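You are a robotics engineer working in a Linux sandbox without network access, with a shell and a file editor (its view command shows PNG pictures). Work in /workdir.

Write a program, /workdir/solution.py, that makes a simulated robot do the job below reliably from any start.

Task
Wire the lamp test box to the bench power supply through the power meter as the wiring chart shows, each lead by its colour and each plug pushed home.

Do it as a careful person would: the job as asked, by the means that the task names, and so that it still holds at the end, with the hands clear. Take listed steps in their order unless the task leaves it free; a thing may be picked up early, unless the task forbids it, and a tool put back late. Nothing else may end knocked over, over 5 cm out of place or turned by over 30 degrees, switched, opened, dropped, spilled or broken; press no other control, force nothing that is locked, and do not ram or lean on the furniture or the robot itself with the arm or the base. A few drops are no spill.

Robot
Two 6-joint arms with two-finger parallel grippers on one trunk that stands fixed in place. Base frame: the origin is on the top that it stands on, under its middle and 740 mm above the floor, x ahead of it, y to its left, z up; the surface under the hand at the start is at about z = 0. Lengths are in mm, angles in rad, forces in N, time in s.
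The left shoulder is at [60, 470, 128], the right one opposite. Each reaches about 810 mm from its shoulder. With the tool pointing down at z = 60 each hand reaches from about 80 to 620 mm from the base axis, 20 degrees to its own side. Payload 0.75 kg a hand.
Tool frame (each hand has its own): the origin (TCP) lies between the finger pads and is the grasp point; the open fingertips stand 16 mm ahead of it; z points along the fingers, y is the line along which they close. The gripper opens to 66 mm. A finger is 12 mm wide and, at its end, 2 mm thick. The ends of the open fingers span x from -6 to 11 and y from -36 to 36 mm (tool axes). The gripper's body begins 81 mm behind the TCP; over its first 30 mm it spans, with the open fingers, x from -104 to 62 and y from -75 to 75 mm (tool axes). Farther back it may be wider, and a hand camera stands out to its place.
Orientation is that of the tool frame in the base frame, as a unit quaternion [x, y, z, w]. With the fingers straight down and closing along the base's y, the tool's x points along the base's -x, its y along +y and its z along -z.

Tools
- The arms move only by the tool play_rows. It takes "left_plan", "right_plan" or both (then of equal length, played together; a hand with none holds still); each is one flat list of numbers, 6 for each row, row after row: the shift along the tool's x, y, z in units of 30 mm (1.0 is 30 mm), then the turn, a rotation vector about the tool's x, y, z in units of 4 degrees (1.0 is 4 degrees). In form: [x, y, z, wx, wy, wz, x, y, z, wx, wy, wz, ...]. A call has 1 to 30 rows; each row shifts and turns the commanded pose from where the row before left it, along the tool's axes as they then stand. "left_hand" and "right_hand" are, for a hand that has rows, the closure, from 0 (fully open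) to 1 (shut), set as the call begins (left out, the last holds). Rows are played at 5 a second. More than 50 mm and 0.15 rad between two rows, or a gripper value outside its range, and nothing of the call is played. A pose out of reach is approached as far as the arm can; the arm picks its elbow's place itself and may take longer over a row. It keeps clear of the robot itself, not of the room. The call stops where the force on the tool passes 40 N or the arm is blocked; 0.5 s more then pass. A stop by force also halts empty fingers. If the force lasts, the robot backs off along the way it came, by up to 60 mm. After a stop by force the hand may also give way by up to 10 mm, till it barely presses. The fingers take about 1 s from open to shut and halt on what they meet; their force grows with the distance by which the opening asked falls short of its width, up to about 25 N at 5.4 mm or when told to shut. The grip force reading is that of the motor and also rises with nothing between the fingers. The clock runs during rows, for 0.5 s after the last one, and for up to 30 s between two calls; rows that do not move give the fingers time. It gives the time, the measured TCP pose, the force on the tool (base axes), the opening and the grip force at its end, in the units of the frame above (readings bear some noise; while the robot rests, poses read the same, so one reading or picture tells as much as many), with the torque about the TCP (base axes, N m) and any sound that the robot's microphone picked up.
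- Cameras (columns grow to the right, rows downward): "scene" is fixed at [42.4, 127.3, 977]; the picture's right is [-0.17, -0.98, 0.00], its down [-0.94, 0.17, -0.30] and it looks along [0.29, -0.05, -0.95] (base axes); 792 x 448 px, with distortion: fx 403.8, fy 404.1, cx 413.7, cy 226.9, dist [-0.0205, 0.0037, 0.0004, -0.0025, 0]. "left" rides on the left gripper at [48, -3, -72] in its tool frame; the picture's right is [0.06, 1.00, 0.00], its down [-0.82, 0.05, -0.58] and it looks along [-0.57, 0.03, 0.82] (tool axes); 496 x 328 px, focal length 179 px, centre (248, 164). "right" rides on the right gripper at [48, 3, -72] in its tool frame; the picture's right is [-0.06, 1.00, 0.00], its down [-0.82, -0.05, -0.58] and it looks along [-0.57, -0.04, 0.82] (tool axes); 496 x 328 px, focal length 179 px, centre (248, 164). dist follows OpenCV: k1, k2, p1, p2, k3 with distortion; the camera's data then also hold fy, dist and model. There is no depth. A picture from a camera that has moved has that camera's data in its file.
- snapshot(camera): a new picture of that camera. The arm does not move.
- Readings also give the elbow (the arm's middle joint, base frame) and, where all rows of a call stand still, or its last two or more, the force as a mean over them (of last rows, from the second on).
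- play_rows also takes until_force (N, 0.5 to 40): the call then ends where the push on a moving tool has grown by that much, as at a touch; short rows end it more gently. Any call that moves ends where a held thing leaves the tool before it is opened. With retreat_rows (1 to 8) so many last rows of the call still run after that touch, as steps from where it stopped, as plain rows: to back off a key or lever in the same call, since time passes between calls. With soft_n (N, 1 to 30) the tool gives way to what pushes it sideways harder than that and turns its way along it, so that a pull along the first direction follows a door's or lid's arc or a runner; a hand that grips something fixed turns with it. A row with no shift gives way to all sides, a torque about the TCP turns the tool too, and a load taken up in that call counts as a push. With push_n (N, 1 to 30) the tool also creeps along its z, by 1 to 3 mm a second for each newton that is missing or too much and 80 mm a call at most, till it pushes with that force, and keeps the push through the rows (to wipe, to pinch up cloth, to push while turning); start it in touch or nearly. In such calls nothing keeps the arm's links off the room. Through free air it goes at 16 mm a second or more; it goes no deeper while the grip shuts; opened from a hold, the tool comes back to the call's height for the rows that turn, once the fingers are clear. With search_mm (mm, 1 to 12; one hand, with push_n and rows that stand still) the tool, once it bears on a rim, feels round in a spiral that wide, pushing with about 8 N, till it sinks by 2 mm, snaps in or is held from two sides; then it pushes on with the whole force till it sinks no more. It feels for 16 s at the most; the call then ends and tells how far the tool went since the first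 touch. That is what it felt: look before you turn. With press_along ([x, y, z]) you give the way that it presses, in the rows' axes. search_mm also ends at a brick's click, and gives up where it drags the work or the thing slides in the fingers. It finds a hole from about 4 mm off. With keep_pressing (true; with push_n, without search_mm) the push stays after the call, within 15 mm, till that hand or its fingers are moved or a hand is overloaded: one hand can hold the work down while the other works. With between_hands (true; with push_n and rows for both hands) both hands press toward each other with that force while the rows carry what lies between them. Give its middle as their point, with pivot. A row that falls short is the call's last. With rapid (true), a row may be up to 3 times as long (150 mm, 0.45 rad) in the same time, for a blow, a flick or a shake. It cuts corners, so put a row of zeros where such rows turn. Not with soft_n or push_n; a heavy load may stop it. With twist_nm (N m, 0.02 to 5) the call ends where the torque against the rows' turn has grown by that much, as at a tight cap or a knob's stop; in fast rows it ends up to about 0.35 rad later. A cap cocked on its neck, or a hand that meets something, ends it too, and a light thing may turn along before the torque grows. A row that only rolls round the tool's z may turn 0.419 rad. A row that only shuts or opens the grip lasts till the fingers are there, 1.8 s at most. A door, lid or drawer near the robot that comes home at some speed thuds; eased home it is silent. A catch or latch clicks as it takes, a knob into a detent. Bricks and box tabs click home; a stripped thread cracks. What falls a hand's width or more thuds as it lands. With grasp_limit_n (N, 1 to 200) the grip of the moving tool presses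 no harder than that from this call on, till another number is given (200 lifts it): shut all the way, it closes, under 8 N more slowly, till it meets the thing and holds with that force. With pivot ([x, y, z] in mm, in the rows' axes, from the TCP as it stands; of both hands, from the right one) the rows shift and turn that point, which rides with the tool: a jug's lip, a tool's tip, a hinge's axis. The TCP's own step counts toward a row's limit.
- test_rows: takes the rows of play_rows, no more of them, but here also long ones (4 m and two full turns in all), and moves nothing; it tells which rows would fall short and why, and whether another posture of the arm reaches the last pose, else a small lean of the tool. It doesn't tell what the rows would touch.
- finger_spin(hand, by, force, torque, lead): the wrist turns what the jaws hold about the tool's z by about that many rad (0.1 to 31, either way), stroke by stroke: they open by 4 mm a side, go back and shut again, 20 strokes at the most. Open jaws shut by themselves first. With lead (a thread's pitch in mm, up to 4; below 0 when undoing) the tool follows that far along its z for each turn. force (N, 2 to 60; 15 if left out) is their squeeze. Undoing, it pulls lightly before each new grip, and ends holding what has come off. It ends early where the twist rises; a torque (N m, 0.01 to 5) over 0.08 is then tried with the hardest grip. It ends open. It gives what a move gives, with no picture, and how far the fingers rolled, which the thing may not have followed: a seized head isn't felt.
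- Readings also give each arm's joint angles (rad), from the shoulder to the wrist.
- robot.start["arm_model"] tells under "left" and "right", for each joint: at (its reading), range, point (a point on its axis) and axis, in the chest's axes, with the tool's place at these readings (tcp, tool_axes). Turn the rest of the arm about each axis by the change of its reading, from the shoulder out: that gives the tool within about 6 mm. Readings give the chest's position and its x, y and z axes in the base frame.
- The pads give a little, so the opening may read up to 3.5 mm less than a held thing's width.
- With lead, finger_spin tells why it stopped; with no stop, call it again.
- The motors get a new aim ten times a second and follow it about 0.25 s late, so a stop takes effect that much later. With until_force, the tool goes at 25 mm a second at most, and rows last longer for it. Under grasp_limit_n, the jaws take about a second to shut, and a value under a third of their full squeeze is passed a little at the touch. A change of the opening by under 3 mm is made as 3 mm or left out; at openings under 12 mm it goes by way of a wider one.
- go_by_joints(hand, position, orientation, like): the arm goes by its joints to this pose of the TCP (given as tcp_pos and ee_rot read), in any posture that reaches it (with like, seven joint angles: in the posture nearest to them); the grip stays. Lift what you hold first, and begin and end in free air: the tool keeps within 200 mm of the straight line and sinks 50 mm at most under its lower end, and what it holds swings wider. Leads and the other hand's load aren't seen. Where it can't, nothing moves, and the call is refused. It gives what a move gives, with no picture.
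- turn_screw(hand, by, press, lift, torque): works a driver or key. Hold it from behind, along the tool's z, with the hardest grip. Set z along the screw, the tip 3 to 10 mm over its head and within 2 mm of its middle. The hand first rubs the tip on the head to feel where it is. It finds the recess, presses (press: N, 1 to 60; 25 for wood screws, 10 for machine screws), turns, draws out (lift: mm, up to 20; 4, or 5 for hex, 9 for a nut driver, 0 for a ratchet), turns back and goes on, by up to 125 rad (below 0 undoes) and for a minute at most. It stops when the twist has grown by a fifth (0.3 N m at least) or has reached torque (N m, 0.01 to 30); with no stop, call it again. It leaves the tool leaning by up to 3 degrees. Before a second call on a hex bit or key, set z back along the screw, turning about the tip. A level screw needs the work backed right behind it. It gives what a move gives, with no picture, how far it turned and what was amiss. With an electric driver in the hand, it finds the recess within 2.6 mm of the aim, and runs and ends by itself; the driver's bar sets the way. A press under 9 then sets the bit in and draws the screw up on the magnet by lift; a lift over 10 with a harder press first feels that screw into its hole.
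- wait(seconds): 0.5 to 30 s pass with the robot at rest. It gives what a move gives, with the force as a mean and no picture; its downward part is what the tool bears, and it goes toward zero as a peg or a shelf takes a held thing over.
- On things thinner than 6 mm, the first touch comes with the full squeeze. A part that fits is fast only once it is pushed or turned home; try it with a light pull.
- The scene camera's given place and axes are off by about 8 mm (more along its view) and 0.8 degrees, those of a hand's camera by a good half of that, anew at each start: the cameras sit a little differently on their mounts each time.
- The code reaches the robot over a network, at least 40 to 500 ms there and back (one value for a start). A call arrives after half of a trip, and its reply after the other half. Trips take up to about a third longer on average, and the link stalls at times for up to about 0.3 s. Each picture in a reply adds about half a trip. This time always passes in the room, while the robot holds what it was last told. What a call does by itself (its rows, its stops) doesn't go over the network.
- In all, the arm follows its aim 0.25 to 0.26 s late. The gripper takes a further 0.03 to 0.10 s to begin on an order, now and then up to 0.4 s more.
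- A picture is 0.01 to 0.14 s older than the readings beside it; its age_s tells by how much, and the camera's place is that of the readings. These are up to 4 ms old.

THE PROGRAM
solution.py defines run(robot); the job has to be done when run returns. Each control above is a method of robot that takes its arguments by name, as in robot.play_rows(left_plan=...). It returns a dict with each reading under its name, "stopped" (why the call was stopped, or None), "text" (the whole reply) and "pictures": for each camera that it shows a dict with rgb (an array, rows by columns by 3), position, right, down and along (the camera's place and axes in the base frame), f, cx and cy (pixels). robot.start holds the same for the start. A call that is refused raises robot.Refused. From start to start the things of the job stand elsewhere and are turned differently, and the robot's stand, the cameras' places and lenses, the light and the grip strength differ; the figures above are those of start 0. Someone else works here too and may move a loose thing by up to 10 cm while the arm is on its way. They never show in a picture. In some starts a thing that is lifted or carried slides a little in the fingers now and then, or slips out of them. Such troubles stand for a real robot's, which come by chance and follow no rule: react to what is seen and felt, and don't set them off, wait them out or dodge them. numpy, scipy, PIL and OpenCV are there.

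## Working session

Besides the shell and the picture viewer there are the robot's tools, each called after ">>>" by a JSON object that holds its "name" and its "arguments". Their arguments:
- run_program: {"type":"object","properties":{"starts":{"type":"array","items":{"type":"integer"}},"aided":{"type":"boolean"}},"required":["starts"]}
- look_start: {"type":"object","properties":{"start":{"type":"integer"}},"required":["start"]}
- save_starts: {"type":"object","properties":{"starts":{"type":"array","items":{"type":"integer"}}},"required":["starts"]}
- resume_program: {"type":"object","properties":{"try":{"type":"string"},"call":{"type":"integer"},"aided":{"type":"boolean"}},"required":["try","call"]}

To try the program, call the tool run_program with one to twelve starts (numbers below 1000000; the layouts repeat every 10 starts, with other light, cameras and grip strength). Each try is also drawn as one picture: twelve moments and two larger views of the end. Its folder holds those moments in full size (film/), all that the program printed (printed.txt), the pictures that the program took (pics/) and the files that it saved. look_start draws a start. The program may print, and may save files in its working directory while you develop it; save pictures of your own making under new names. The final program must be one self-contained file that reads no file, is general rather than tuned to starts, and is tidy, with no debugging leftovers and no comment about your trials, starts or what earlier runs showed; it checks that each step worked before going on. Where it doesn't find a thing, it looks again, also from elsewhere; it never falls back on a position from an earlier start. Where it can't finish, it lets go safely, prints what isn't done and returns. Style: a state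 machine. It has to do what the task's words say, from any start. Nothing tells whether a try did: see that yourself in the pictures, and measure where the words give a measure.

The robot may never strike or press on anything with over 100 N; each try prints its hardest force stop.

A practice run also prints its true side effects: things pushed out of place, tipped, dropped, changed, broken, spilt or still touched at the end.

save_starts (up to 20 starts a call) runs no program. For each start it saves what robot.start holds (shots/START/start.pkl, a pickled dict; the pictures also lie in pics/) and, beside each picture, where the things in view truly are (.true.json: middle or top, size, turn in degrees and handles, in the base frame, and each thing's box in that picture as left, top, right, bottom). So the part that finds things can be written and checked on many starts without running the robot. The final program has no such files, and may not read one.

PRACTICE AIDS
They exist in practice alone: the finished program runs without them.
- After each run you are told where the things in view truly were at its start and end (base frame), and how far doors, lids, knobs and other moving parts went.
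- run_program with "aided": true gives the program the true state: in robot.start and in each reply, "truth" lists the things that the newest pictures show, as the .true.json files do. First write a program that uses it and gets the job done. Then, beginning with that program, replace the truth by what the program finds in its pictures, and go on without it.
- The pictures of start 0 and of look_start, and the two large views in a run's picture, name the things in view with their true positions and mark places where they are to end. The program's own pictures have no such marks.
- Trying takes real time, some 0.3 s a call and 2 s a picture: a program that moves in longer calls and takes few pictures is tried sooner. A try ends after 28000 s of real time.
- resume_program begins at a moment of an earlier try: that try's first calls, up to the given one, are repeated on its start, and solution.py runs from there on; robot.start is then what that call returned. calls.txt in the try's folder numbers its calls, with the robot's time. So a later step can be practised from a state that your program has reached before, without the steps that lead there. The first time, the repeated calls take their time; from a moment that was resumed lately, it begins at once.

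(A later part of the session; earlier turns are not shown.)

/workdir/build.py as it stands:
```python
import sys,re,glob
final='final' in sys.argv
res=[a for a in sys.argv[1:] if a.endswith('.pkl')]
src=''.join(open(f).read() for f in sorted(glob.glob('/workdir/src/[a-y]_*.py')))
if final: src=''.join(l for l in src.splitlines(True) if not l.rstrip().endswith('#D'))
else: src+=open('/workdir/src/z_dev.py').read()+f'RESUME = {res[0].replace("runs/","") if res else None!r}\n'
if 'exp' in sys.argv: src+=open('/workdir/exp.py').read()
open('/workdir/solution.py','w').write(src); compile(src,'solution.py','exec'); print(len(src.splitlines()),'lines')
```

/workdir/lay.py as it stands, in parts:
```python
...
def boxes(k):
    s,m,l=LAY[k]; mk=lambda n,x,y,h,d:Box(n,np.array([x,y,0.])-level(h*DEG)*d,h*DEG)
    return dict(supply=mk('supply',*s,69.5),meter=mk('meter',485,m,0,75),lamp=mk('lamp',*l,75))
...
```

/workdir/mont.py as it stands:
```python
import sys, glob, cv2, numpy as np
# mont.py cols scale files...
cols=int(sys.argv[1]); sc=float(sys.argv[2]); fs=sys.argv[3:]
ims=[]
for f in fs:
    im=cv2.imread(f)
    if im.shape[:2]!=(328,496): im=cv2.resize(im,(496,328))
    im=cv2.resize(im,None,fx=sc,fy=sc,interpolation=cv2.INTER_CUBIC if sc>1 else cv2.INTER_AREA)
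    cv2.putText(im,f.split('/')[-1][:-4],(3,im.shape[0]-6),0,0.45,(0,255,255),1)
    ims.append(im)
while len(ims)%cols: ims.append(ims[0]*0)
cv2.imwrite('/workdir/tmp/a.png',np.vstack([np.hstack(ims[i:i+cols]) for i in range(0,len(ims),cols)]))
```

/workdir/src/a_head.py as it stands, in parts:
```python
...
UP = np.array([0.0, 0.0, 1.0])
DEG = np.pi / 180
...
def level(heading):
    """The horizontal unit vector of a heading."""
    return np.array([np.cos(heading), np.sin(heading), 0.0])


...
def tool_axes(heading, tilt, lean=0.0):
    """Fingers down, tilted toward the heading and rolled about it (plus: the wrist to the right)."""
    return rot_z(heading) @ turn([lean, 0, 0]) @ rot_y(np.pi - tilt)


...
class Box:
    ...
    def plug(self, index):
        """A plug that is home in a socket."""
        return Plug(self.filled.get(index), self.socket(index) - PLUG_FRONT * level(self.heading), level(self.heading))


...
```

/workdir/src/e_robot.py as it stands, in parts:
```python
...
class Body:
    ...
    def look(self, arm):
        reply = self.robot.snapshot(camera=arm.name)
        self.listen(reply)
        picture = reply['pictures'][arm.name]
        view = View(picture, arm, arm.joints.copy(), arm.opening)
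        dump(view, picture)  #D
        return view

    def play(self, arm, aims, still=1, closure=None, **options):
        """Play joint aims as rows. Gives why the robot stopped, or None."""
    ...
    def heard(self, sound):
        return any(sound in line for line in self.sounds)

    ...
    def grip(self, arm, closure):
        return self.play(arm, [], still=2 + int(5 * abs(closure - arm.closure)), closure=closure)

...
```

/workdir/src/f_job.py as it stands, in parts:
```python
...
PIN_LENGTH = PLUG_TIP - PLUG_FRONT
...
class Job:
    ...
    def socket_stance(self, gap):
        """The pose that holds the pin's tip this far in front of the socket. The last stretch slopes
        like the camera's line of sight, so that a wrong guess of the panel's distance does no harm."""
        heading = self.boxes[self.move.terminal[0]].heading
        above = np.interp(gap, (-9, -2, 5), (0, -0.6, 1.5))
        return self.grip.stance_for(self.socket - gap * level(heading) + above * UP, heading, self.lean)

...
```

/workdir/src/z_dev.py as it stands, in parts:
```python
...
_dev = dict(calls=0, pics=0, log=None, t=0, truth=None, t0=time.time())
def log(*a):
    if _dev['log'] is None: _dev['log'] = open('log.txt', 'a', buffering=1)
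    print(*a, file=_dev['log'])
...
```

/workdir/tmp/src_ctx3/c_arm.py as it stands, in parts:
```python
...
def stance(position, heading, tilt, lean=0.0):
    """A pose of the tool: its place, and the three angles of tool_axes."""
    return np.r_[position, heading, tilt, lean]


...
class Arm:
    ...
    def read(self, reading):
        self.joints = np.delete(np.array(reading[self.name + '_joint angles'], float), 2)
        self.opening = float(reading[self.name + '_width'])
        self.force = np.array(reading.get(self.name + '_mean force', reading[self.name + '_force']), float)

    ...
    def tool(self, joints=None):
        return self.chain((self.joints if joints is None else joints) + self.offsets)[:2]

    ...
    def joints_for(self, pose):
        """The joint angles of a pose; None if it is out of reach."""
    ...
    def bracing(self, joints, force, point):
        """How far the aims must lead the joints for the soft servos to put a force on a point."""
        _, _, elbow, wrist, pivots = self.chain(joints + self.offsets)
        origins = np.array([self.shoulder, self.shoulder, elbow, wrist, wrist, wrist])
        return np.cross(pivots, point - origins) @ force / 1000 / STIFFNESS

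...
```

View /workdir/tmp/a.png

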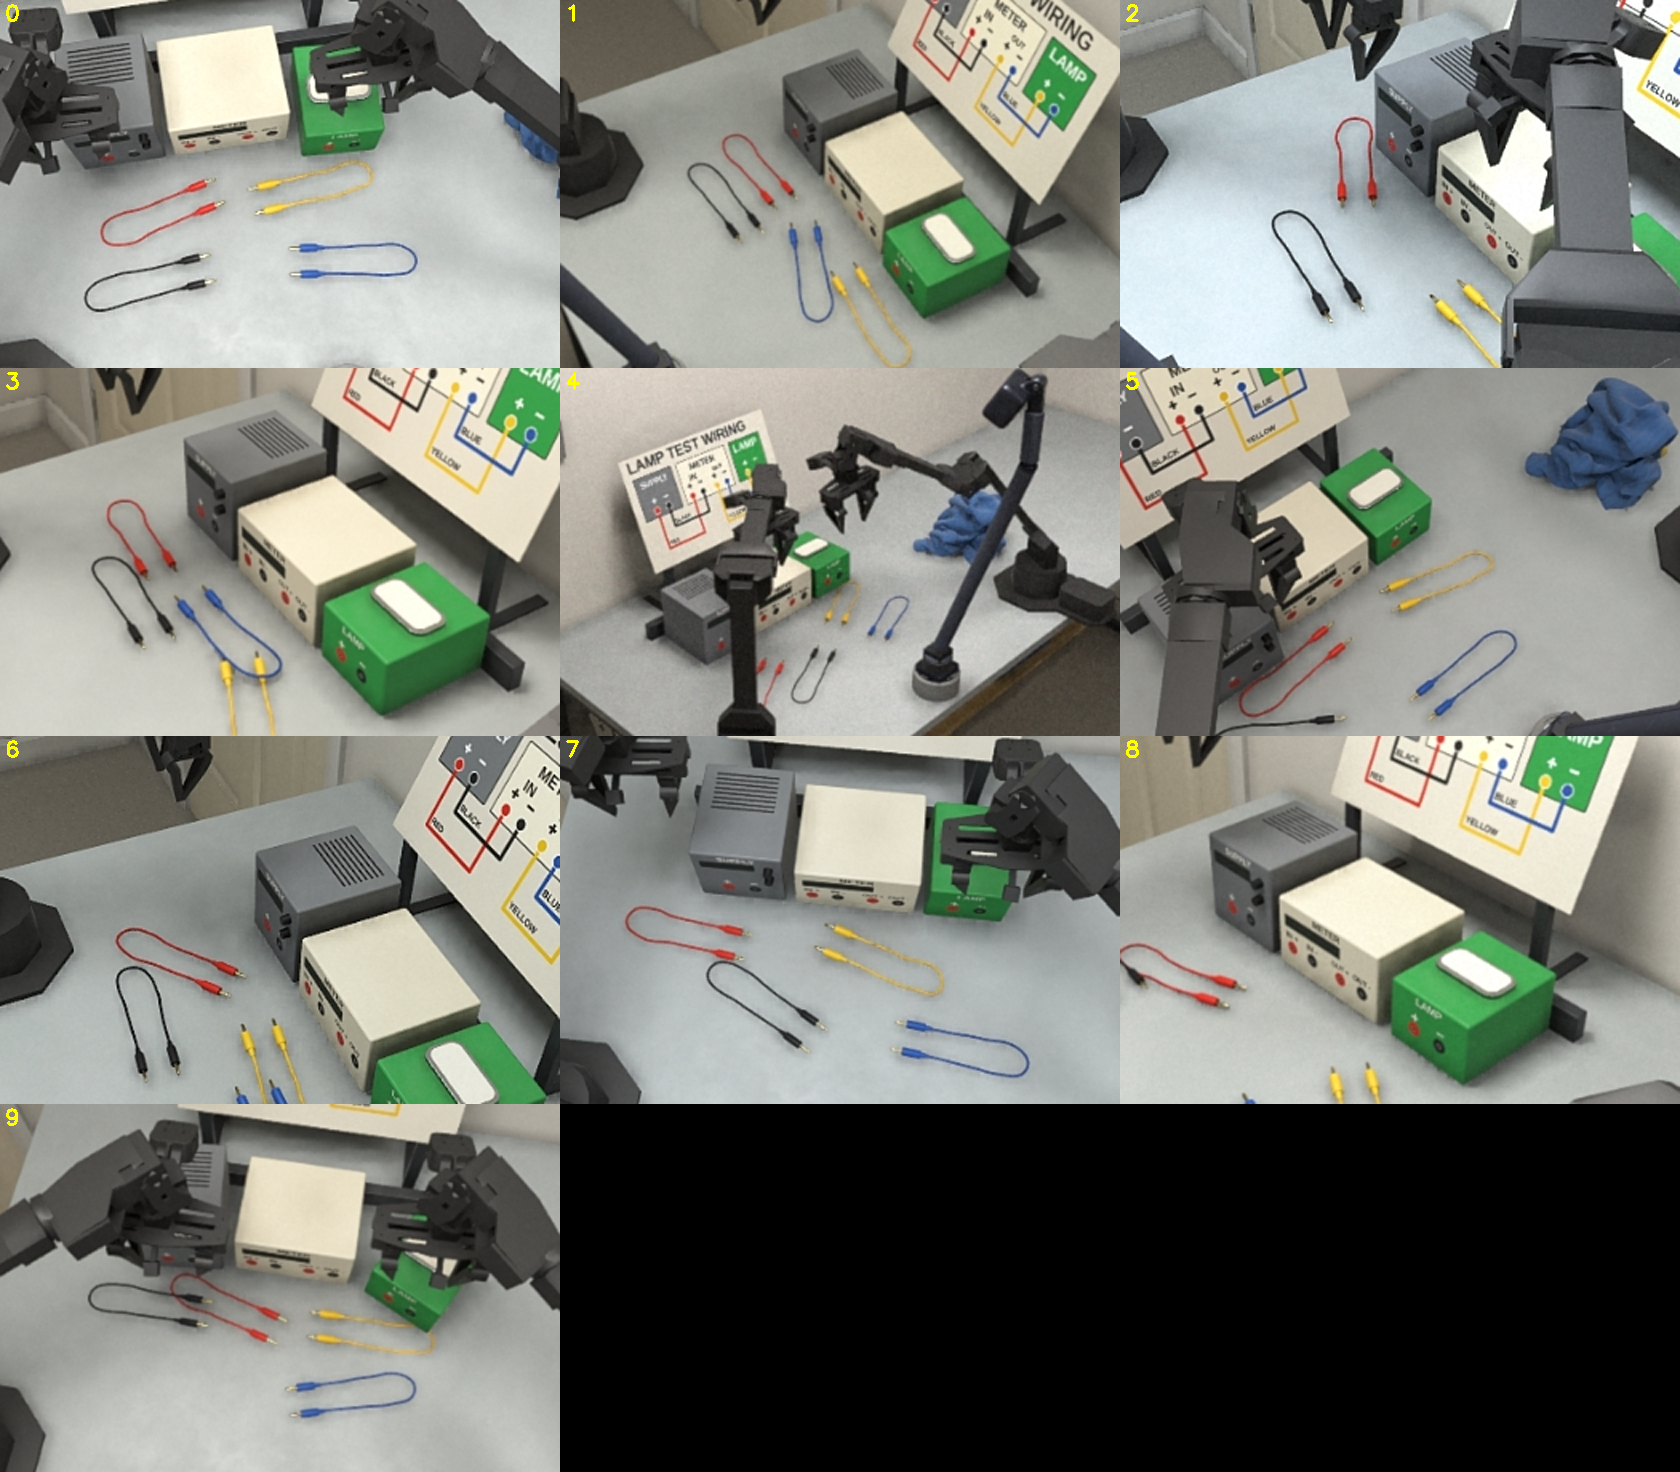

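```bash
cd /workdir && python sm.py -t 021 | cut -c1-260; ls runs/021_start10/film
```

```text
##### 021_start10
##### 021_start11
@40 v019 red L supply0 [311 251] lean 0 MISS[2.1 1.2 -1.9]0.3>-5.5 E-10 P31
@185 v059 blue L meter3 [245 62] lean 24 E-11 {217:heard: snap  7 : arm was blocked; comman} P26
@265 v080 yellow L meter2 [307 53] lean -4 {279:topped in row 1 : force on tool passed i} T:v083 pick fingers did not close on yellow a
@285 v084 yellow L meter2 [341 186] lean 8 T:v090 pick yellow not where it seen
@306 v093 yellow L meter2 [363 107] lean -32 T:v099 pick yellow not where it seen
@323 v100 yellow L meter2 [363 124] lean -12 T:v103 pick yellow not where it seen
@334 v104 black L supply1 [269 218] lean 0 {337:heard: thud, thud} backs out E-12 P16
@370 v115 black L meter1 [229 215] lean 0 E-11 P16 T:v126 choose_move no yellow can be reached T:v127 choose_move no yellow can be reached
##### 021_start13
@102 v033 blue R meter3 for L [252 54] lean 0 T:v034 pick something lies in way of fingers
@112 v035 blue L meter3 [251 53] lean 24 T:v037 pick something lies in way of fingers
@122 v038 blue R meter3 [251 54] lean 0 T:v040 pick something lies in way of fingers
@325 v096 yellow R lamp0 [338 58] lean 0 T:v102 check_box lamp not found
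@343 v103 yellow R lamp0 [300 74] lean 0 T:v109 check_box lamp not found
@361 v110 yellow R lamp0 [337 58] lean 0 T:v116 check_box lamp not found
@379 v117 yellow L lamp0 for R [337 58] lean 0 T:v119 pick yellow not where it seen
@388 v120 yellow R lamp0 for R [337 58] lean 0 lay [230 31 6] 60 {406:heard: pop}
##### 021_start14
##### 021_start15
@40 v019 red L supply0 for L [373 142] tilt 0 lean 16 T:v020 pick red not where it seen
@138 v048 yellow R lamp0 [363 -6] lean -12 E-9 {174:7 : arm was blocked; commanded pose is} {175:7 : arm was blocked; commanded pose is} {176:6 : arm was blocked; commanded pose is} T:v057 push_home does not go home lay [320 -76 6] 75
@230 v068 yellow L meter2 [358 22] lean 0 T:v070 pick yellow not where it seen
@239 v071 yellow L meter2 [357 23] lean 0 T:v073 pick yellow not where it seen
@247 v074 yellow R meter2 [357 23] lean 0 T:v076 pick something lies in way of fingers
@265 v080 black L supply1 [224 243] lean 0 T:v082 pick black not where it seen
@273 v083 black L supply1 [224 243] lean 0 T:v085 pick black not where it seen
@281 v086 blue R lamp1 [200 77] lean 0 T:v092 check_box lamp not found
@299 v093 blue R lamp1 [200 76] lean 0 T:v099 check_box lamp not found
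@317 v100 blue R lamp1 [159 77] lean 0 T:v106 check_box lamp not found
@356 v111 blue R lamp1 [204 37] lean 0 T:v117 check_box lamp not found
@374 v118 black L supply1 for L [225 242] lean 0 T:v119 pick black not where it seen
@380 v120 black L supply1 [224 243] lean 0 T:v122 pick black not where it seen
@388 v123 yellow L meter2 for L [357 22] lean 0 T:v124 pick yellow not where it seen
@394 v125 yellow R meter2 for L [357 23] lean 0 T:v126 pick something lies in way of fingers
@403 v127 blue R lamp1 [160 57] lean 0 T:v133 check_box lamp not found
@419 v134 blue R lamp1 [204 35] lean 0 T:v140 check_box lamp not found
@436 v141 black L supply1 [258 221] lean 4 T:v143 pick black not where it seen
@444 v144 black L supply1 for L [224 243] lean 0 T:v145 pick black not where it seen
##### 021_start16
@172 v053 yellow L meter2 [298 78] lean 0 backs out {187:topped in row 4 : held thing left tool;} T:v057 pick yellow not in fingers
@227 v068 blue R lamp1 [310 87] lean 0 backs out MISS[3.2 -0.4 -0.3]-1.7>-2.8 E-9 P16
@286 v084 blue L meter3 [270 99] lean 0 MISS[3.3 -0.2 -0.3]2.1>-1.5 E-8 P21
@371 v111 black L meter1 [184 206] lean 0 MISS[2.3 0.6 -1.2]-2.1>-6.0 E-11 P26
##### 021_start17
@73 v029 red L meter0 [311 275] lean 28 T:v032 pick red not where it seen
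@84 v033 red L meter0 [311 275] lean 28 T:v036 pick red not where it seen
@95 v037 red L meter0 for L [311 275] lean 24 T:v039 pick red not where it seen
@104 v040 red L meter0 [310 275] lean 24 T:v043 pick fingers did not close on red alon
@121 v044 yellow R lamp0 [368 113] lean -16 E-10 {158:3 : arm was blocked; commanded pose is} {159:7 : arm was blocked; commanded pose is} T:v053 push_home does not go home lay [320 44 6] 75
@216 v064 yellow L meter2 [305 62] lean 0 T:v066 pick something lies in way of fingers
@226 v067 yellow L meter2 [306 63] lean 0 T:v069 pick something lies in way of fingers
@236 v070 yellow R meter2 [306 62] lean 0 T:v072 pick something lies in way of fingers
@249 v074 blue R lamp1 [183 4] lean 0 T:v077 pick something lies in way of fingers
@263 v078 black L supply1 [227 146] lean 0 T:v080 pick something lies in way of fingers
@273 v081 black L supply1 [193 166] lean 0 T:v084 pick black not where it seen
@283 v085 black L supply1 [226 147] lean 0 T:v087 pick something lies in way of fingers
@293 v088 black L supply1 for L [226 147] lean 0 T:v089 pick something lies in way of fingers
@339 v104 blue R lamp1 [172 4] lean 0 T:v107 pick something lies in way of fingers
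@397 v118 blue L meter3 [168 13] lean -12 T:v120 pick something lies in way of fingers
@409 v121 blue R meter3 for L [166 13] lean 0 T:v122 pick something lies in way of fingers
@419 v123 yellow L meter2 for L [305 63] lean 0 T:v124 pick something lies in way of fingers
@448 v129 yellow L meter2 [319 75] lean 0 T:v131 pick something lies in way of fingers
@458 v132 blue L meter3 [167 13] lean -12 T:v134 pick something lies in way of fingers
@505 v145 red L meter0 [332 229] lean -4 T:v147 pick something lies in way of fingers
@515 v148 red L meter0 [332 229] lean 0 T:v150 pick something lies in way of fingers
@525 v151 black L supply1 [193 166] lean 0 T:v153 pick something lies in way of fingers
@535 v154 black L supply1 [226 147] lean 0 T:v156 pick something lies in way of fingers
##### 021_start18
@262 v082 blue R lamp1 [205 42] lean 0 T:v088 check_box lamp not found
##### 021_start19
 T:v021 read_chart wiring chart could not be r
@153 v061 yellow R lamp0 [353 -17] lean -20 E-7 {188:4 : arm was blocked; commanded pose is} P26
@233 v082 black L supply1 [301 190] lean 4 T:v088 check_box supply not found
@249 v089 black L supply1 [301 190] lean 4 T:v095 check_box supply not found
@265 v096 black L supply1 for L [301 189] lean 4 T:v097 pick black not where it seen
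@271 v098 black L supply1 [301 190] lean 4 T:v104 check_box supply not found
@287 v105 blue R lamp1 [234 2] lean 0 T:v111 check_box lamp not found
@305 v112 blue R lamp1 [234 2] lean 0 T:v118 check_box lamp not found
@321 v119 blue R lamp1 [195 -9] lean 0 T:v125 check_box lamp not found
@355 v130 blue R lamp1 [263 -106] lean 4 T:v136 check_box lamp not found
@372 v137 black L supply1 for L [301 190] lean 4 T:v138 pick black not where it seen
@378 v139 black L supply1 [301 190] lean 4 T:v141 pick black not where it seen
@387 v142 blue R lamp1 [201 -65] lean 0 T:v148 check_box lamp not found
@403 v149 blue R lamp1 [262 -106] lean 4 T:v155 check_box lamp not found
##### 021_start22
@84 v029 yellow R meter2 [314 -23] lean 0 T:v031 pick something lies in way of fingers
@162 v052 red L meter0 [371 211] lean 28 T:v056 carry left hand finds no clear way lay [320 181 6] -15
@344 v104 blue R meter3 [227 -47] lean 0 MISS[2.8 0.8 -1.3]-0.0>-0.3 E-11 P16
00_0s.png
01_24s.png
02_65s.png
03_88s.png
04_114s.png
05_146s.png
06_176s.png
07_221s.png
08_274s.png
09_340s.png
10_425s.png
11_512s.png
```

```bash
cd /workdir && for r in 15:170:178 17:154:161 19:184:191; do IFS=: read s a b <<<"$r"; echo "## $s"; awk -v a=$a -v b=$b '/^      [.*] /{n=$2} n>=a&&n<=b' runs/021_start$s/log.txt | grep -v moved | cut -c1-190; done
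```

```text
## 15
      * 170 v057 right
collar [ 1.7  0.  -0.8] q 3.5 grip (array([  4.1,  -0.5, -15.1]), 19.9, -0.6) 0.0
   tip error [ 2.2  0.7 -0.2]
   true plug [379.0, -46.0, 37.0] -3 mine [383.  -48.3  37. ] -0.3 socket [412.2 -47.6  36.7]
== enter call 170 t 296.4 real 313
      . 171 r [382.  -50.9  52.3] lead [ -5  -6 -13  24   2 -20] F [-6.5 -6.4 -0.5] w 10.5
      . 172 r [387.4 -51.3  51.8] lead [-53 -11 -14  10 -13 -10] F [-12.44  -4.94  -0.17] w 10.5
entered -3.3>-8.6 1.2
== push_home call 172 t 300.7 real 318
      . 173 r [390.6 -51.4  51.4] lead [-103   -7  -29  -12  -18   -9] F [-25.07  -8.12   0.77] w 10.5
pushed 16 [-11.7   1.1] []
      . 174 r [392.8 -51.8  51.2] lead [-129  -12  -26  -22  -26   -1] F [-26.74  -5.82  -0.97] w 10.5 stopped in row 7 (right hand): the arm was blocked; the commanded pose is now the measu
pushed 21 [-13.9   0.8] []
      . 175 r [394.3 -51.   51.5] lead [-156   -7  -17  -49  -22    7] F [-19.82   5.8   -0.7 ] w 10.5 stopped in row 7 (right hand): the arm was blocked; the commanded pose is now the measu
pushed 26 [-15.5   1.5] []
      . 176 r [394.8 -51.7  50.4] lead [-183  -10  -21  -59  -25   11] F [-2.  -3.8  0. ] w 10.5 stopped in row 6 (right hand): the arm was blocked; the commanded pose is now the measured on
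pushed 31 [-16.    1.3] []
TROUBLE push_home the plug does not go home
== recover call 176 t 309.3 real 327
      . 177 r [394.6 -52.   50.2] lead [ 0  0  0  0 -2  0] F [-2.37 -2.97 -0.53] w 10.5
      . 178 r [347.5 -52.6  48.6] lead [  2 -17   9  11  -1  -7] F [ 5.2  7.1 -1.3] w 10.5
## 17
      . 154 r [375.9 -51.5  51.3] lead [ -5  13 -18   2   7  -8] F [-4.7 -5.1  0.3] w 10.4
      . 155 r [382.2 -51.1  51.7] lead [-51   9 -22 -14   3   4] F [-9.6  -2.31 -0.98] w 10.4
entered -4.1>-10.4 0.9
== push_home call 155 t 229.9 real 266
      . 156 r [384.9 -50.8  52. ] lead [-104   12  -31  -34  -10    6] F [-22.54  -6.26   1.92] w 10.4
pushed 16 [-13.    1.2] []
      . 157 r [387.  -50.5  51.3] lead [-129    6  -30  -48  -13    7] F [-25.28  -1.97  -0.2 ] w 10.5
pushed 21 [-15.    1.8] []
      . 158 r [387.5 -50.8  51.4] lead [-159    5  -34  -50  -15    6] F [-1.9 -3.1  0.7] w 10.5 stopped in row 3 (right hand): the arm was blocked; the commanded pose is now the measured on
pushed 26 [-15.6   1.5] []
      . 159 r [389.  -50.9  51.9] lead [-180   -9  -22  -64  -16    6] F [-21.14   5.84  -3.91] w 10.5 stopped in row 7 (right hand): the arm was blocked; the commanded pose is now the measu
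pushed 31 [-17.1   0.9] []
TROUBLE push_home the plug does not go home
== recover call 159 t 236.7 real 273
      . 160 r [388.8 -50.8  51.8] lead [ 0  0  0 -2  0  0] F [-1.3  -1.5  -0.08] w 10.5
      . 161 r [341.3 -53.2  48.8] lead [  6 -16   4   7   5   3] F [ 4.6  6.3 -1.9] w 10.5
## 19
      * 184 v070 right
collar [ 0.2 -0.   0. ] q 3.4 grip (array([  3.2,  -1. , -15.4]), 12.6, -0.5) 0.0
   tip error [ 3.  -0.9 -3. ]
   true plug [359.0, -84.0, 39.0] 5 mine [356.2 -84.4  39.5] -0.7 socket [382.4 -99.   36.2]
== enter call 184 t 286.6 real 324
      . 185 r [352.8 -89.8  49.1] lead [-10   4  -6   7   2 -10] F [-2.8 -2.2  1.4] w 10.4
      . 186 r [356.8 -92.6  48.3] lead [-63   3  -9 -10   3  -9] F [-12.04  -0.21   1.91] w 10.4
entered -2.1>-6.9 2.2
== push_home call 186 t 290.4 real 330
      . 187 r [360.5 -94.7  49. ] lead [-120    5  -10  -40    0    0] F [-22.36   2.56   2.85] w 10.4
pushed 16 [-11.    1.8] []
      . 188 r [360.3 -94.4  49. ] lead [-154    5  -11  -45    2    1] F [-0.2  0.7  4.9] w 10.4 stopped in row 4 (right hand): the arm was blocked; the commanded pose is now the measured on
pushed 21 [-10.7   1.8] []
      . 189 r [ 391.4 -120.2   50.8] lead [-101   -1   -4  -41    7   20] F [-15.51   8.38  -0.78] w 10.4 heard: snap
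pushed 26 [-50.8   9.7] ['heard: snap']
== release call 189 t 295.8 real 337
      . 190 r [ 391.3 -120.    50. ] lead [-1 -2  0  4  1 -2] F [1.7 2.2 1.1] w 10.4
      . 191 r [ 391.4 -120.9   49.3] lead [ 0 -2 -3  9  3 -7] F [1.13 0.59 0.37] w 20.1
```

```bash
cd /workdir && ls runs/021_start15/state017* runs/021_start17/state015* runs/021_start19/state018*; cat > exp.py <<'E'

def tr(job, tag):
    arm = job.move.arm; job.body.look(arm); T = _dev['truth']; p = job.grip.plug(*arm.tool())
    t = min([t for t in T if t['name'] == job.colour + ' banana plug'], key=lambda t: np.linalg.norm(t['centre'] - p.middle))
    b = [t for t in T if 'lamp' in t['name'] and 'box' in t['name']]
    print(tag, 'plug', t['centre'], t['tilt'] - 90, 'mine', (p.middle + 2.5 * p.axis).round(1), 'lamp', [(x['centre'], x['yaw']) for x in b], job.body.sounds)
def experiment(job):
    body, arm = job.body, job.move.arm
    inward = level(job.boxes['lamp'].heading); left = np.cross(UP, inward)
    tr(job, 'start')
    joints = arm.joints_for(job.socket_stance(-PIN_LENGTH)); point = job.socket + PIN_LENGTH * inward
    for force in (18, 24, 28, 28):
        pushes = [(0.5, 0, 0), (0.75, 0, 0), (1, 0, 0), (1, 0, 0), (0.6, 0, 0)]
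        for a, b in ((3, 0), (0, 3), (-3, 0), (0, -3)):
            pushes += [(0.6, a, b), (1, a, b), (1, a / 2, b / 2), (0.6, 0, 0)]
        pushes += [(0.3, 0, 0)]
        aims = [joints + arm.lag + arm.bracing(joints, s * force * inward + a * left + b * UP, point) for s, a, b in pushes]
        stopped = body.play(arm, aims)
        tr(job, f'{force} {stopped}')
        if body.heard('snap'): break
E
python build.py runs/021_start15/state0172_push_home.pkl exp
```

```text
runs/021_start15/state0170_enter.pkl
runs/021_start15/state0172_push_home.pkl
runs/021_start15/state0176_recover.pkl
runs/021_start17/state0153_enter.pkl
runs/021_start17/state0155_push_home.pkl
runs/021_start17/state0159_recover.pkl
runs/021_start19/state0184_enter.pkl
runs/021_start19/state0186_push_home.pkl
runs/021_start19/state0189_release.pkl
1670 lines
```

>>> {"name": "resume_program", "arguments": {"try": "021_start15", "call": 172, "aided": true}}

```text
start 15: the program ran to its end; ended at 312 s after 7 calls; force stops 0; side effects: rig yellow lead b is still touched; picture: runs/022_start15/film.png
truly, at the start (base frame, mm): red test lead middle [346.0, 239.0, 3.0]; red banana plug middle [331.0, 137.0, 6.0], turned 2.0 degrees; red banana plug middle [371.0, 139.0, 6.0], turned -175.0 degrees; black test lead middle [293.0, 313.0, 3.0]; black banana plug middle [220.0, 240.0, 6.0], turned -47.0 degrees; black banana plug middle [253.0, 218.0, 6.0], turned -37.0 degrees; yellow test lead middle [317.0, -96.0, 3.0]; yellow banana plug middle [323.0, 8.0, 6.0], turned -18.0 degrees; yellow banana plug middle [362.0, -2.0, 6.0], turned -16.0 degrees; blue test lead middle [178.0, -20.0, 3.0]; blue banana plug middle [158.0, 81.0, 6.0], turned -175.0 degrees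; blue banana plug middle [198.0, 81.0, 6.0], turned -172.0 degrees; bench power supply middle [442.0, 273.0, 66.0], turned -90.0 degrees; blue workshop t-shirt middle [328.0, -493.0, 44.0], its own corners (two of the hem, then the upper outer ends) [[422.0, -484.0, 4.0], [318.0, -512.0, 2.0], [409.0, -364.0, 12.0], [397.0, -552.0, 1.0]], the middle of its top edge [218.0, -460.0, 4.0], 12% lying open; power meter middle [485.0, 100.0, 51.0], turned -90.0 degrees; lamp test box middle [485.0, -65.0, 48.0], turned -90.0 degrees
truly, at the end (base frame, mm): red test lead middle [301.0, 219.0, 25.0]; red banana plug middle [363.0, 294.0, 36.0], turned 88.0 degrees; red banana plug middle [401.0, 164.0, 36.0], turned 96.0 degrees; black test lead middle [293.0, 313.0, 3.0]; black banana plug middle [220.0, 240.0, 6.0], turned -35.0 degrees; black banana plug middle [254.0, 217.0, 6.0], turned 147.0 degrees; yellow test lead middle [288.0, -50.0, 12.0]; yellow banana plug middle [345.0, 35.0, 6.0], turned 126.0 degrees; yellow banana plug middle [401.0, -46.0, 37.0], turned -86.0 degrees; blue test lead middle [178.0, -20.0, 3.0]; blue banana plug middle [158.0, 81.0, 6.0], turned -175.0 degrees; blue banana plug middle [198.0, 81.0, 6.0], turned -172.0 degrees; lamp test box middle [486.0, -65.0, 48.0], turned -90.0 degrees; power meter middle [486.0, 100.0, 51.0], turned -90.0 degrees; bench power supply middle [443.0, 273.0, 66.0], turned -91.0 degrees; blue workshop t-shirt middle [328.0, -493.0, 44.0], its own corners (two of the hem, then the upper outer ends) [[422.0, -484.0, 4.0], [318.0, -512.0, 2.0], [409.0, -364.0, 12.0], [397.0, -552.0, 1.0]], the middle of its top edge [218.0, -460.0, 4.0], 12% lying open
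start plug [390.0, -46.0, 37.0] -3 mine [393.8 -46.7  37.4] lamp [([485.0, -65.0, 48.0], -90.0)] []
18 None plug [396.0, -45.0, 37.0] -2 mine [400.  -46.3  36.7] lamp [([485.0, -65.0, 48.0], -90.0)] []
24 stopped in row 5 (right hand): the arm was blocked; the commanded pose is now the measured one plug [396.0, -45.0, 37.0] -1 mine [399.8 -47.   36. ] lamp [([485.0, -65.0, 48.0], -90.0)] []
28 stopped in row 6 (right hand): the arm was blocked; the commanded pose is now the measured one plug [401.0, -46.0, 37.0] -2 mine [405.  -46.8  37.2] lamp [([486.0, -65.0, 48.0], -90.0)] ['heard: snap']
```

```bash
cd /workdir && python - <<'E'
import glob,re
for d in sorted(glob.glob('runs/021*')):
    out=[]
    for l in open(d+'/log.txt'):
        if l.startswith('move '): w=re.sub(r"[(',)]",'',l).split(); cur=f'{w[3][0]}{w[4]}{w[2][0].upper()}'
        if l.startswith('      . '): F=l[l.index(' F ')+3:l.index(' w ')]
        if l.startswith('pushed') and 'snap' in l: out.append(cur+':'+l.split()[1])
        elif l.startswith('pushed 31'): out.append(cur+':XX')
    print(d[-2:],*sorted(out))
E
grep -h -A3 "== push_home" runs/021_start14/log.txt | grep -v "==\|--" | cut -c1-130 | head -30
```

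```text
10 l0R:16 l1R:16 m0L:21 m1L:26 m2L:21 m3L:21 s0L:21 s1L:16
11 l0R:16 l1R:16 m0L:16 m1L:16 m3L:26 s0L:31 s1L:16
13 l0R:16 l1R:16 m0L:16 m1L:16 m2L:16 m3L:16 s0L:16 s1L:21
14 l0R:16 l1R:16 m0L:16 m1L:16 m2R:16 m3R:16 s0L:16 s1L:16
15 l0R:21 l0R:XX m0L:21 s0L:16
16 l0R:16 l1R:16 m0L:26 m1L:26 m2L:16 m3L:21 s0L:26 s1L:26
17 l0R:21 l0R:XX l1R:21 m3R:16 s0L:16
18 l0R:16 l1R:16 m0L:16 m1L:16 m2L:26 m3L:21 s0L:26 s1L:16
19 l0R:26 m0L:16 m2R:16 s0L:16
22 l0R:16 l1R:21 m0L:16 m1L:16 m2L:16 m3R:16 s0L:16 s1L:16
      . 75 r [ 388.5 -100.1   50.5] lead [-85   6 -23 -30  -5   6] F [-21.7   -5.87   1.27] w 10.7 heard: snap
pushed 16 [-18.8   0.5] ['heard: snap']
      . 113 r [389.4  21.7  48.5] lead [-110    1  -17  -46   -2    6] F [-21.08  -8.15  -1.75] w 10.7 heard: snap
pushed 16 [-20.    1.8] ['heard: snap']
      . 155 l [379.9 252.4  50.8] lead [-38   4 -25 -33  -7  13] F [-16.21   2.59  -0.95] w 10.7 heard: snap
pushed 16 [-19.8   3.2] ['heard: snap']
      . 188 l [388.9 114.   51.2] lead [-80   4 -24 -36  -2   0] F [-20.15   4.59   1.35] w 10.4 heard: snap
pushed 16 [-18.5   1.7] ['heard: snap']
      . 221 l [375.1 211.1  50.3] lead [-53   4 -26 -37   2  -2] F [-18.22   3.23   0.3 ] w 10.7 heard: snap
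pushed 16 [-17.8   0. ] ['heard: snap']
      . 254 l [387.8  76.5  48.3] lead [-90  -2 -13 -42 -13   3] F [-22.52   7.1    2.25] w 10.7 heard: snap
pushed 16 [-17.7   1. ] ['heard: snap']
      . 294 r [ 389.6 -138.    48.2] lead [-73   1 -21 -34  -3   8] F [-19.58  -3.21  -0.9 ] w 10.4 heard: snap
pushed 16 [-19.6   0.4] ['heard: snap']
      . 341 r [391.6 -16.1  48.7] lead [-102    0  -15  -45   -3    3] F [-20.09  -5.98  -2.06] w 10.7 heard: snap
pushed 16 [-18.4   1.2] ['heard: snap']
```

```bash
cd /workdir && python - <<'E'
s=open('exp.py').read()
i=s.index('    for force in (18')
s=s[:i]+'''    for force, amp in ((19, 4), (19, 7), (26, 4), (30, 4)):
        n = 26 if force < 20 else 8
        pushes = [(0.5, 0, 0), (1, 0, 0)] + [(1, amp * np.cos(k * 1.0) * min(1, .4 + k / 16), amp * np.sin(k * 1.0) * min(1, .4 + k / 16)) for k in range(n)] + [(0.5, 0, 0)]
        aims = [joints + arm.lag + arm.bracing(joints, s * force * inward + a * left + b * UP, point) for s, a, b in pushes]
        stopped = body.play(arm, aims)
        tr(job, f'{force} {stopped and stopped[:17]} {body.left.force}')
        if body.heard('snap'): break
'''
open('exp.py','w').write(s)
E
python build.py runs/021_start15/state0172_push_home.pkl exp; grep holding runs/021_start15/log.txt
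```

```text
1668 lines
holding [-1.6 -0.8  1. ] [10.13 -1.9  28.73]
holding [-8.3 -7.6  0.7] [-2.13  7.16 14.49]
```

>>> {"name": "resume_program", "arguments": {"try": "021_start15", "call": 172, "aided": true}}

```text
start 15: the program ran to its end; ended at 313 s after 9 calls; force stops 0; side effects: rig yellow lead b is still touched; picture: runs/023_start15/film.png
truly, at the start (base frame, mm): red test lead middle [346.0, 239.0, 3.0]; red banana plug middle [331.0, 137.0, 6.0], turned 2.0 degrees; red banana plug middle [371.0, 139.0, 6.0], turned -175.0 degrees; black test lead middle [293.0, 313.0, 3.0]; black banana plug middle [220.0, 240.0, 6.0], turned -47.0 degrees; black banana plug middle [253.0, 218.0, 6.0], turned -37.0 degrees; yellow test lead middle [317.0, -96.0, 3.0]; yellow banana plug middle [323.0, 8.0, 6.0], turned -18.0 degrees; yellow banana plug middle [362.0, -2.0, 6.0], turned -16.0 degrees; blue test lead middle [178.0, -20.0, 3.0]; blue banana plug middle [158.0, 81.0, 6.0], turned -175.0 degrees; blue banana plug middle [198.0, 81.0, 6.0], turned -172.0 degrees; bench power supply middle [442.0, 273.0, 66.0], turned -90.0 degrees; blue workshop t-shirt middle [328.0, -493.0, 44.0], its own corners (two of the hem, then the upper outer ends) [[422.0, -484.0, 4.0], [318.0, -512.0, 2.0], [409.0, -364.0, 12.0], [397.0, -552.0, 1.0]], the middle of its top edge [218.0, -460.0, 4.0], 12% lying open; power meter middle [485.0, 100.0, 51.0], turned -90.0 degrees; lamp test box middle [485.0, -65.0, 48.0], turned -90.0 degrees
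truly, at the end (base frame, mm): red test lead middle [301.0, 219.0, 25.0]; red banana plug middle [363.0, 294.0, 36.0], turned 88.0 degrees; red banana plug middle [401.0, 164.0, 36.0], turned 96.0 degrees; black test lead middle [293.0, 313.0, 3.0]; black banana plug middle [220.0, 240.0, 6.0], turned -35.0 degrees; black banana plug middle [254.0, 217.0, 6.0], turned 147.0 degrees; yellow test lead middle [284.0, -50.0, 11.0]; yellow banana plug middle [343.0, 34.0, 6.0], turned 125.0 degrees; yellow banana plug middle [397.0, -46.0, 37.0], turned -87.0 degrees; blue test lead middle [178.0, -20.0, 3.0]; blue banana plug middle [158.0, 81.0, 6.0], turned -175.0 degrees; blue banana plug middle [198.0, 81.0, 6.0], turned -172.0 degrees; lamp test box middle [486.0, -65.0, 48.0], turned -90.0 degrees; power meter middle [486.0, 100.0, 51.0], turned -90.0 degrees; bench power supply middle [443.0, 273.0, 66.0], turned -91.0 degrees; blue workshop t-shirt middle [328.0, -493.0, 44.0], its own corners (two of the hem, then the upper outer ends) [[422.0, -484.0, 4.0], [318.0, -512.0, 2.0], [409.0, -364.0, 12.0], [397.0, -552.0, 1.0]], the middle of its top edge [218.0, -460.0, 4.0], 12% lying open
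start plug [390.0, -46.0, 37.0] -3 mine [393.8 -46.7  37.4] lamp [([485.0, -65.0, 48.0], -90.0)] []
19 stopped in row 8  [ 1.  -2.2  0.7] plug [395.0, -45.0, 37.0] -2 mine [399.3 -47.3  36.9] lamp [([485.0, -65.0, 48.0], -90.0)] []
19 stopped in row 14 [-0.3  0.1 -0.2] plug [397.0, -46.0, 37.0] -2 mine [400.9 -47.2  37. ] lamp [([486.0, -65.0, 48.0], -90.0)] []
26 stopped in row 6  [-0.4  1.1 -0.6] plug [397.0, -46.0, 37.0] -2 mine [400.6 -47.2  35.9] lamp [([486.0, -65.0, 48.0], -90.0)] []
30 stopped in row 6  [-1.2  0.  -0.7] plug [397.0, -46.0, 37.0] -2 mine [401.3 -47.3  36.2] lamp [([486.0, -65.0, 48.0], -90.0)] []
```

```bash
cd /workdir && python - <<'E'
import glob,re,collections
R=collections.defaultdict(list)
for d in sorted(glob.glob('runs/021*')):
    for l in open(d+'/log.txt'):
        if l.startswith('move '): w=re.sub(r"[(',)]",'',l).split(); cur=f'{w[3][0]}{w[4]}{w[2][0].upper()}'
        if l.startswith('   true plug'): tilt=int(l.split(']')[1].split()[0])
        if l.startswith('collar'): g=l[l.index('grip'):].split(')')[1].split(',')[1].strip()
        if l.startswith('pushed') and 'snap' in l: R[l.split()[1]].append((tilt,cur,g))
        elif l.startswith('pushed 31'): R['XX'].append((tilt,cur,g))
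for k in sorted(R): print(k,' '.join(f'{t}{c}({g})' if k!='16' else str(t) for t,c,g in sorted(R[k])))
E
```

```text
16 -2 -1 -1 -1 -1 -1 -1 -1 0 0 0 0 0 0 0 1 1 1 1 1 1 1 1 1 1 1 1 1 1 1 1 1 1 1 2 2 2 2 2 2 2 2 2 3
21 -3l0R(21.6) -3m3L(20.9) -1l0R(23.9) 0l1R(24.4) 0m2L(24.0) 1l1R(26.9) 1m0L(24.8) 1m0L(25.1) 1m3L(25.0) 2s0L(26.4) 2s1L(26.9) 3m3L(18.3)
26 1m0L(26.4) 1m3L(26.0) 1s0L(26.5) 1s1L(25.7) 2m1L(26.8) 2m2L(25.7) 2s0L(25.6) 3m1L(23.8) 5l0R(12.6)
31 4s0L(22.1)
XX -3l0R(19.9) -1l0R(22.2)
```

```bash
cd /workdir && python - <<'E'
s=open('exp.py').read()
i=s.index('    for force, amp in')
s=s[:i]+'''    home = job.socket_stance(-PIN_LENGTH); pivot = job.socket + 11 * inward
    def rocked(yaw, pitch):
        angles = home[3:] + [yaw, pitch, 0]
        return arm.joints_for(stance(pivot + tool_axes(*angles) @ tool_axes(*home[3:]).T @ (home[:3] - pivot), *angles))
    for force, amp in ((15, 2.5), (15, 4), (17, 5)):
        aims = []
        for k in range(22):
            a = amp * DEG * min(1, k / 4, (21 - k) / 3)
            q = rocked(a * np.cos(k * 0.75), a * np.sin(k * 0.75))
            aims.append(q + arm.lag + arm.bracing(q, min(1, (k + 2) / 4) * force * inward, point))
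        stopped = body.play(arm, aims)
        tr(job, f'{force} {stopped and stopped[:17]} {body.left.force} {arm.force}')
        if body.heard('snap'): break
'''
open('exp.py','w').write(s)
E
python build.py runs/021_start15/state0172_push_home.pkl exp
```

```text
1674 lines
```

>>> {"name": "resume_program", "arguments": {"try": "021_start15", "call": 172, "aided": true}}

```text
start 15: the program ran to its end; ended at 307 s after 3 calls; force stops 0; side effects: rig yellow lead b is still touched; rig lamp is still touched; picture: runs/024_start15/film.png
truly, at the start (base frame, mm): red test lead middle [346.0, 239.0, 3.0]; red banana plug middle [331.0, 137.0, 6.0], turned 2.0 degrees; red banana plug middle [371.0, 139.0, 6.0], turned -175.0 degrees; black test lead middle [293.0, 313.0, 3.0]; black banana plug middle [220.0, 240.0, 6.0], turned -47.0 degrees; black banana plug middle [253.0, 218.0, 6.0], turned -37.0 degrees; yellow test lead middle [317.0, -96.0, 3.0]; yellow banana plug middle [323.0, 8.0, 6.0], turned -18.0 degrees; yellow banana plug middle [362.0, -2.0, 6.0], turned -16.0 degrees; blue test lead middle [178.0, -20.0, 3.0]; blue banana plug middle [158.0, 81.0, 6.0], turned -175.0 degrees; blue banana plug middle [198.0, 81.0, 6.0], turned -172.0 degrees; bench power supply middle [442.0, 273.0, 66.0], turned -90.0 degrees; blue workshop t-shirt middle [328.0, -493.0, 44.0], its own corners (two of the hem, then the upper outer ends) [[422.0, -484.0, 4.0], [318.0, -512.0, 2.0], [409.0, -364.0, 12.0], [397.0, -552.0, 1.0]], the middle of its top edge [218.0, -460.0, 4.0], 12% lying open; power meter middle [485.0, 100.0, 51.0], turned -90.0 degrees; lamp test box middle [485.0, -65.0, 48.0], turned -90.0 degrees
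truly, at the end (base frame, mm): red test lead middle [301.0, 219.0, 25.0]; red banana plug middle [363.0, 294.0, 36.0], turned 88.0 degrees; red banana plug middle [401.0, 164.0, 36.0], turned 96.0 degrees; black test lead middle [293.0, 313.0, 3.0]; black banana plug middle [220.0, 240.0, 6.0], turned -35.0 degrees; black banana plug middle [254.0, 217.0, 6.0], turned 147.0 degrees; yellow test lead middle [287.0, -50.0, 11.0]; yellow banana plug middle [344.0, 35.0, 6.0], turned 127.0 degrees; yellow banana plug middle [400.0, -45.0, 36.0], turned -88.0 degrees; blue test lead middle [178.0, -20.0, 3.0]; blue banana plug middle [158.0, 81.0, 6.0], turned -175.0 degrees; blue banana plug middle [198.0, 81.0, 6.0], turned -172.0 degrees; lamp test box middle [485.0, -65.0, 48.0], turned -90.0 degrees; power meter middle [486.0, 100.0, 51.0], turned -90.0 degrees; bench power supply middle [443.0, 273.0, 66.0], turned -91.0 degrees; blue workshop t-shirt middle [328.0, -493.0, 44.0], its own corners (two of the hem, then the upper outer ends) [[422.0, -484.0, 4.0], [318.0, -512.0, 2.0], [409.0, -364.0, 12.0], [397.0, -552.0, 1.0]], the middle of its top edge [218.0, -460.0, 4.0], 12% lying open
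start plug [390.0, -46.0, 37.0] -3 mine [393.8 -46.7  37.4] lamp [([485.0, -65.0, 48.0], -90.0)] []
15 None [-1.4  4.3 23.9] [-14.2   1.   -5.7] plug [400.0, -45.0, 36.0] -1 mine [405.3 -46.7  35.8] lamp [([485.0, -65.0, 48.0], -90.0)] ['heard: snap']
```

```bash
cd /workdir
python mont.py 4 1 runs/021_start15/v080.png runs/021_start15/v082.png runs/021_start13/v096.png runs/021_start13/v119.png runs/021_start11/v080.png runs/021_start11/v083.png runs/021_start19/v082.png runs/021_start19/v097.png runs/021_start10/v052.png runs/021_start14/v070.png runs/021_start18/v082.png runs/021_start16/v068.png
```

```text
(no output)
```

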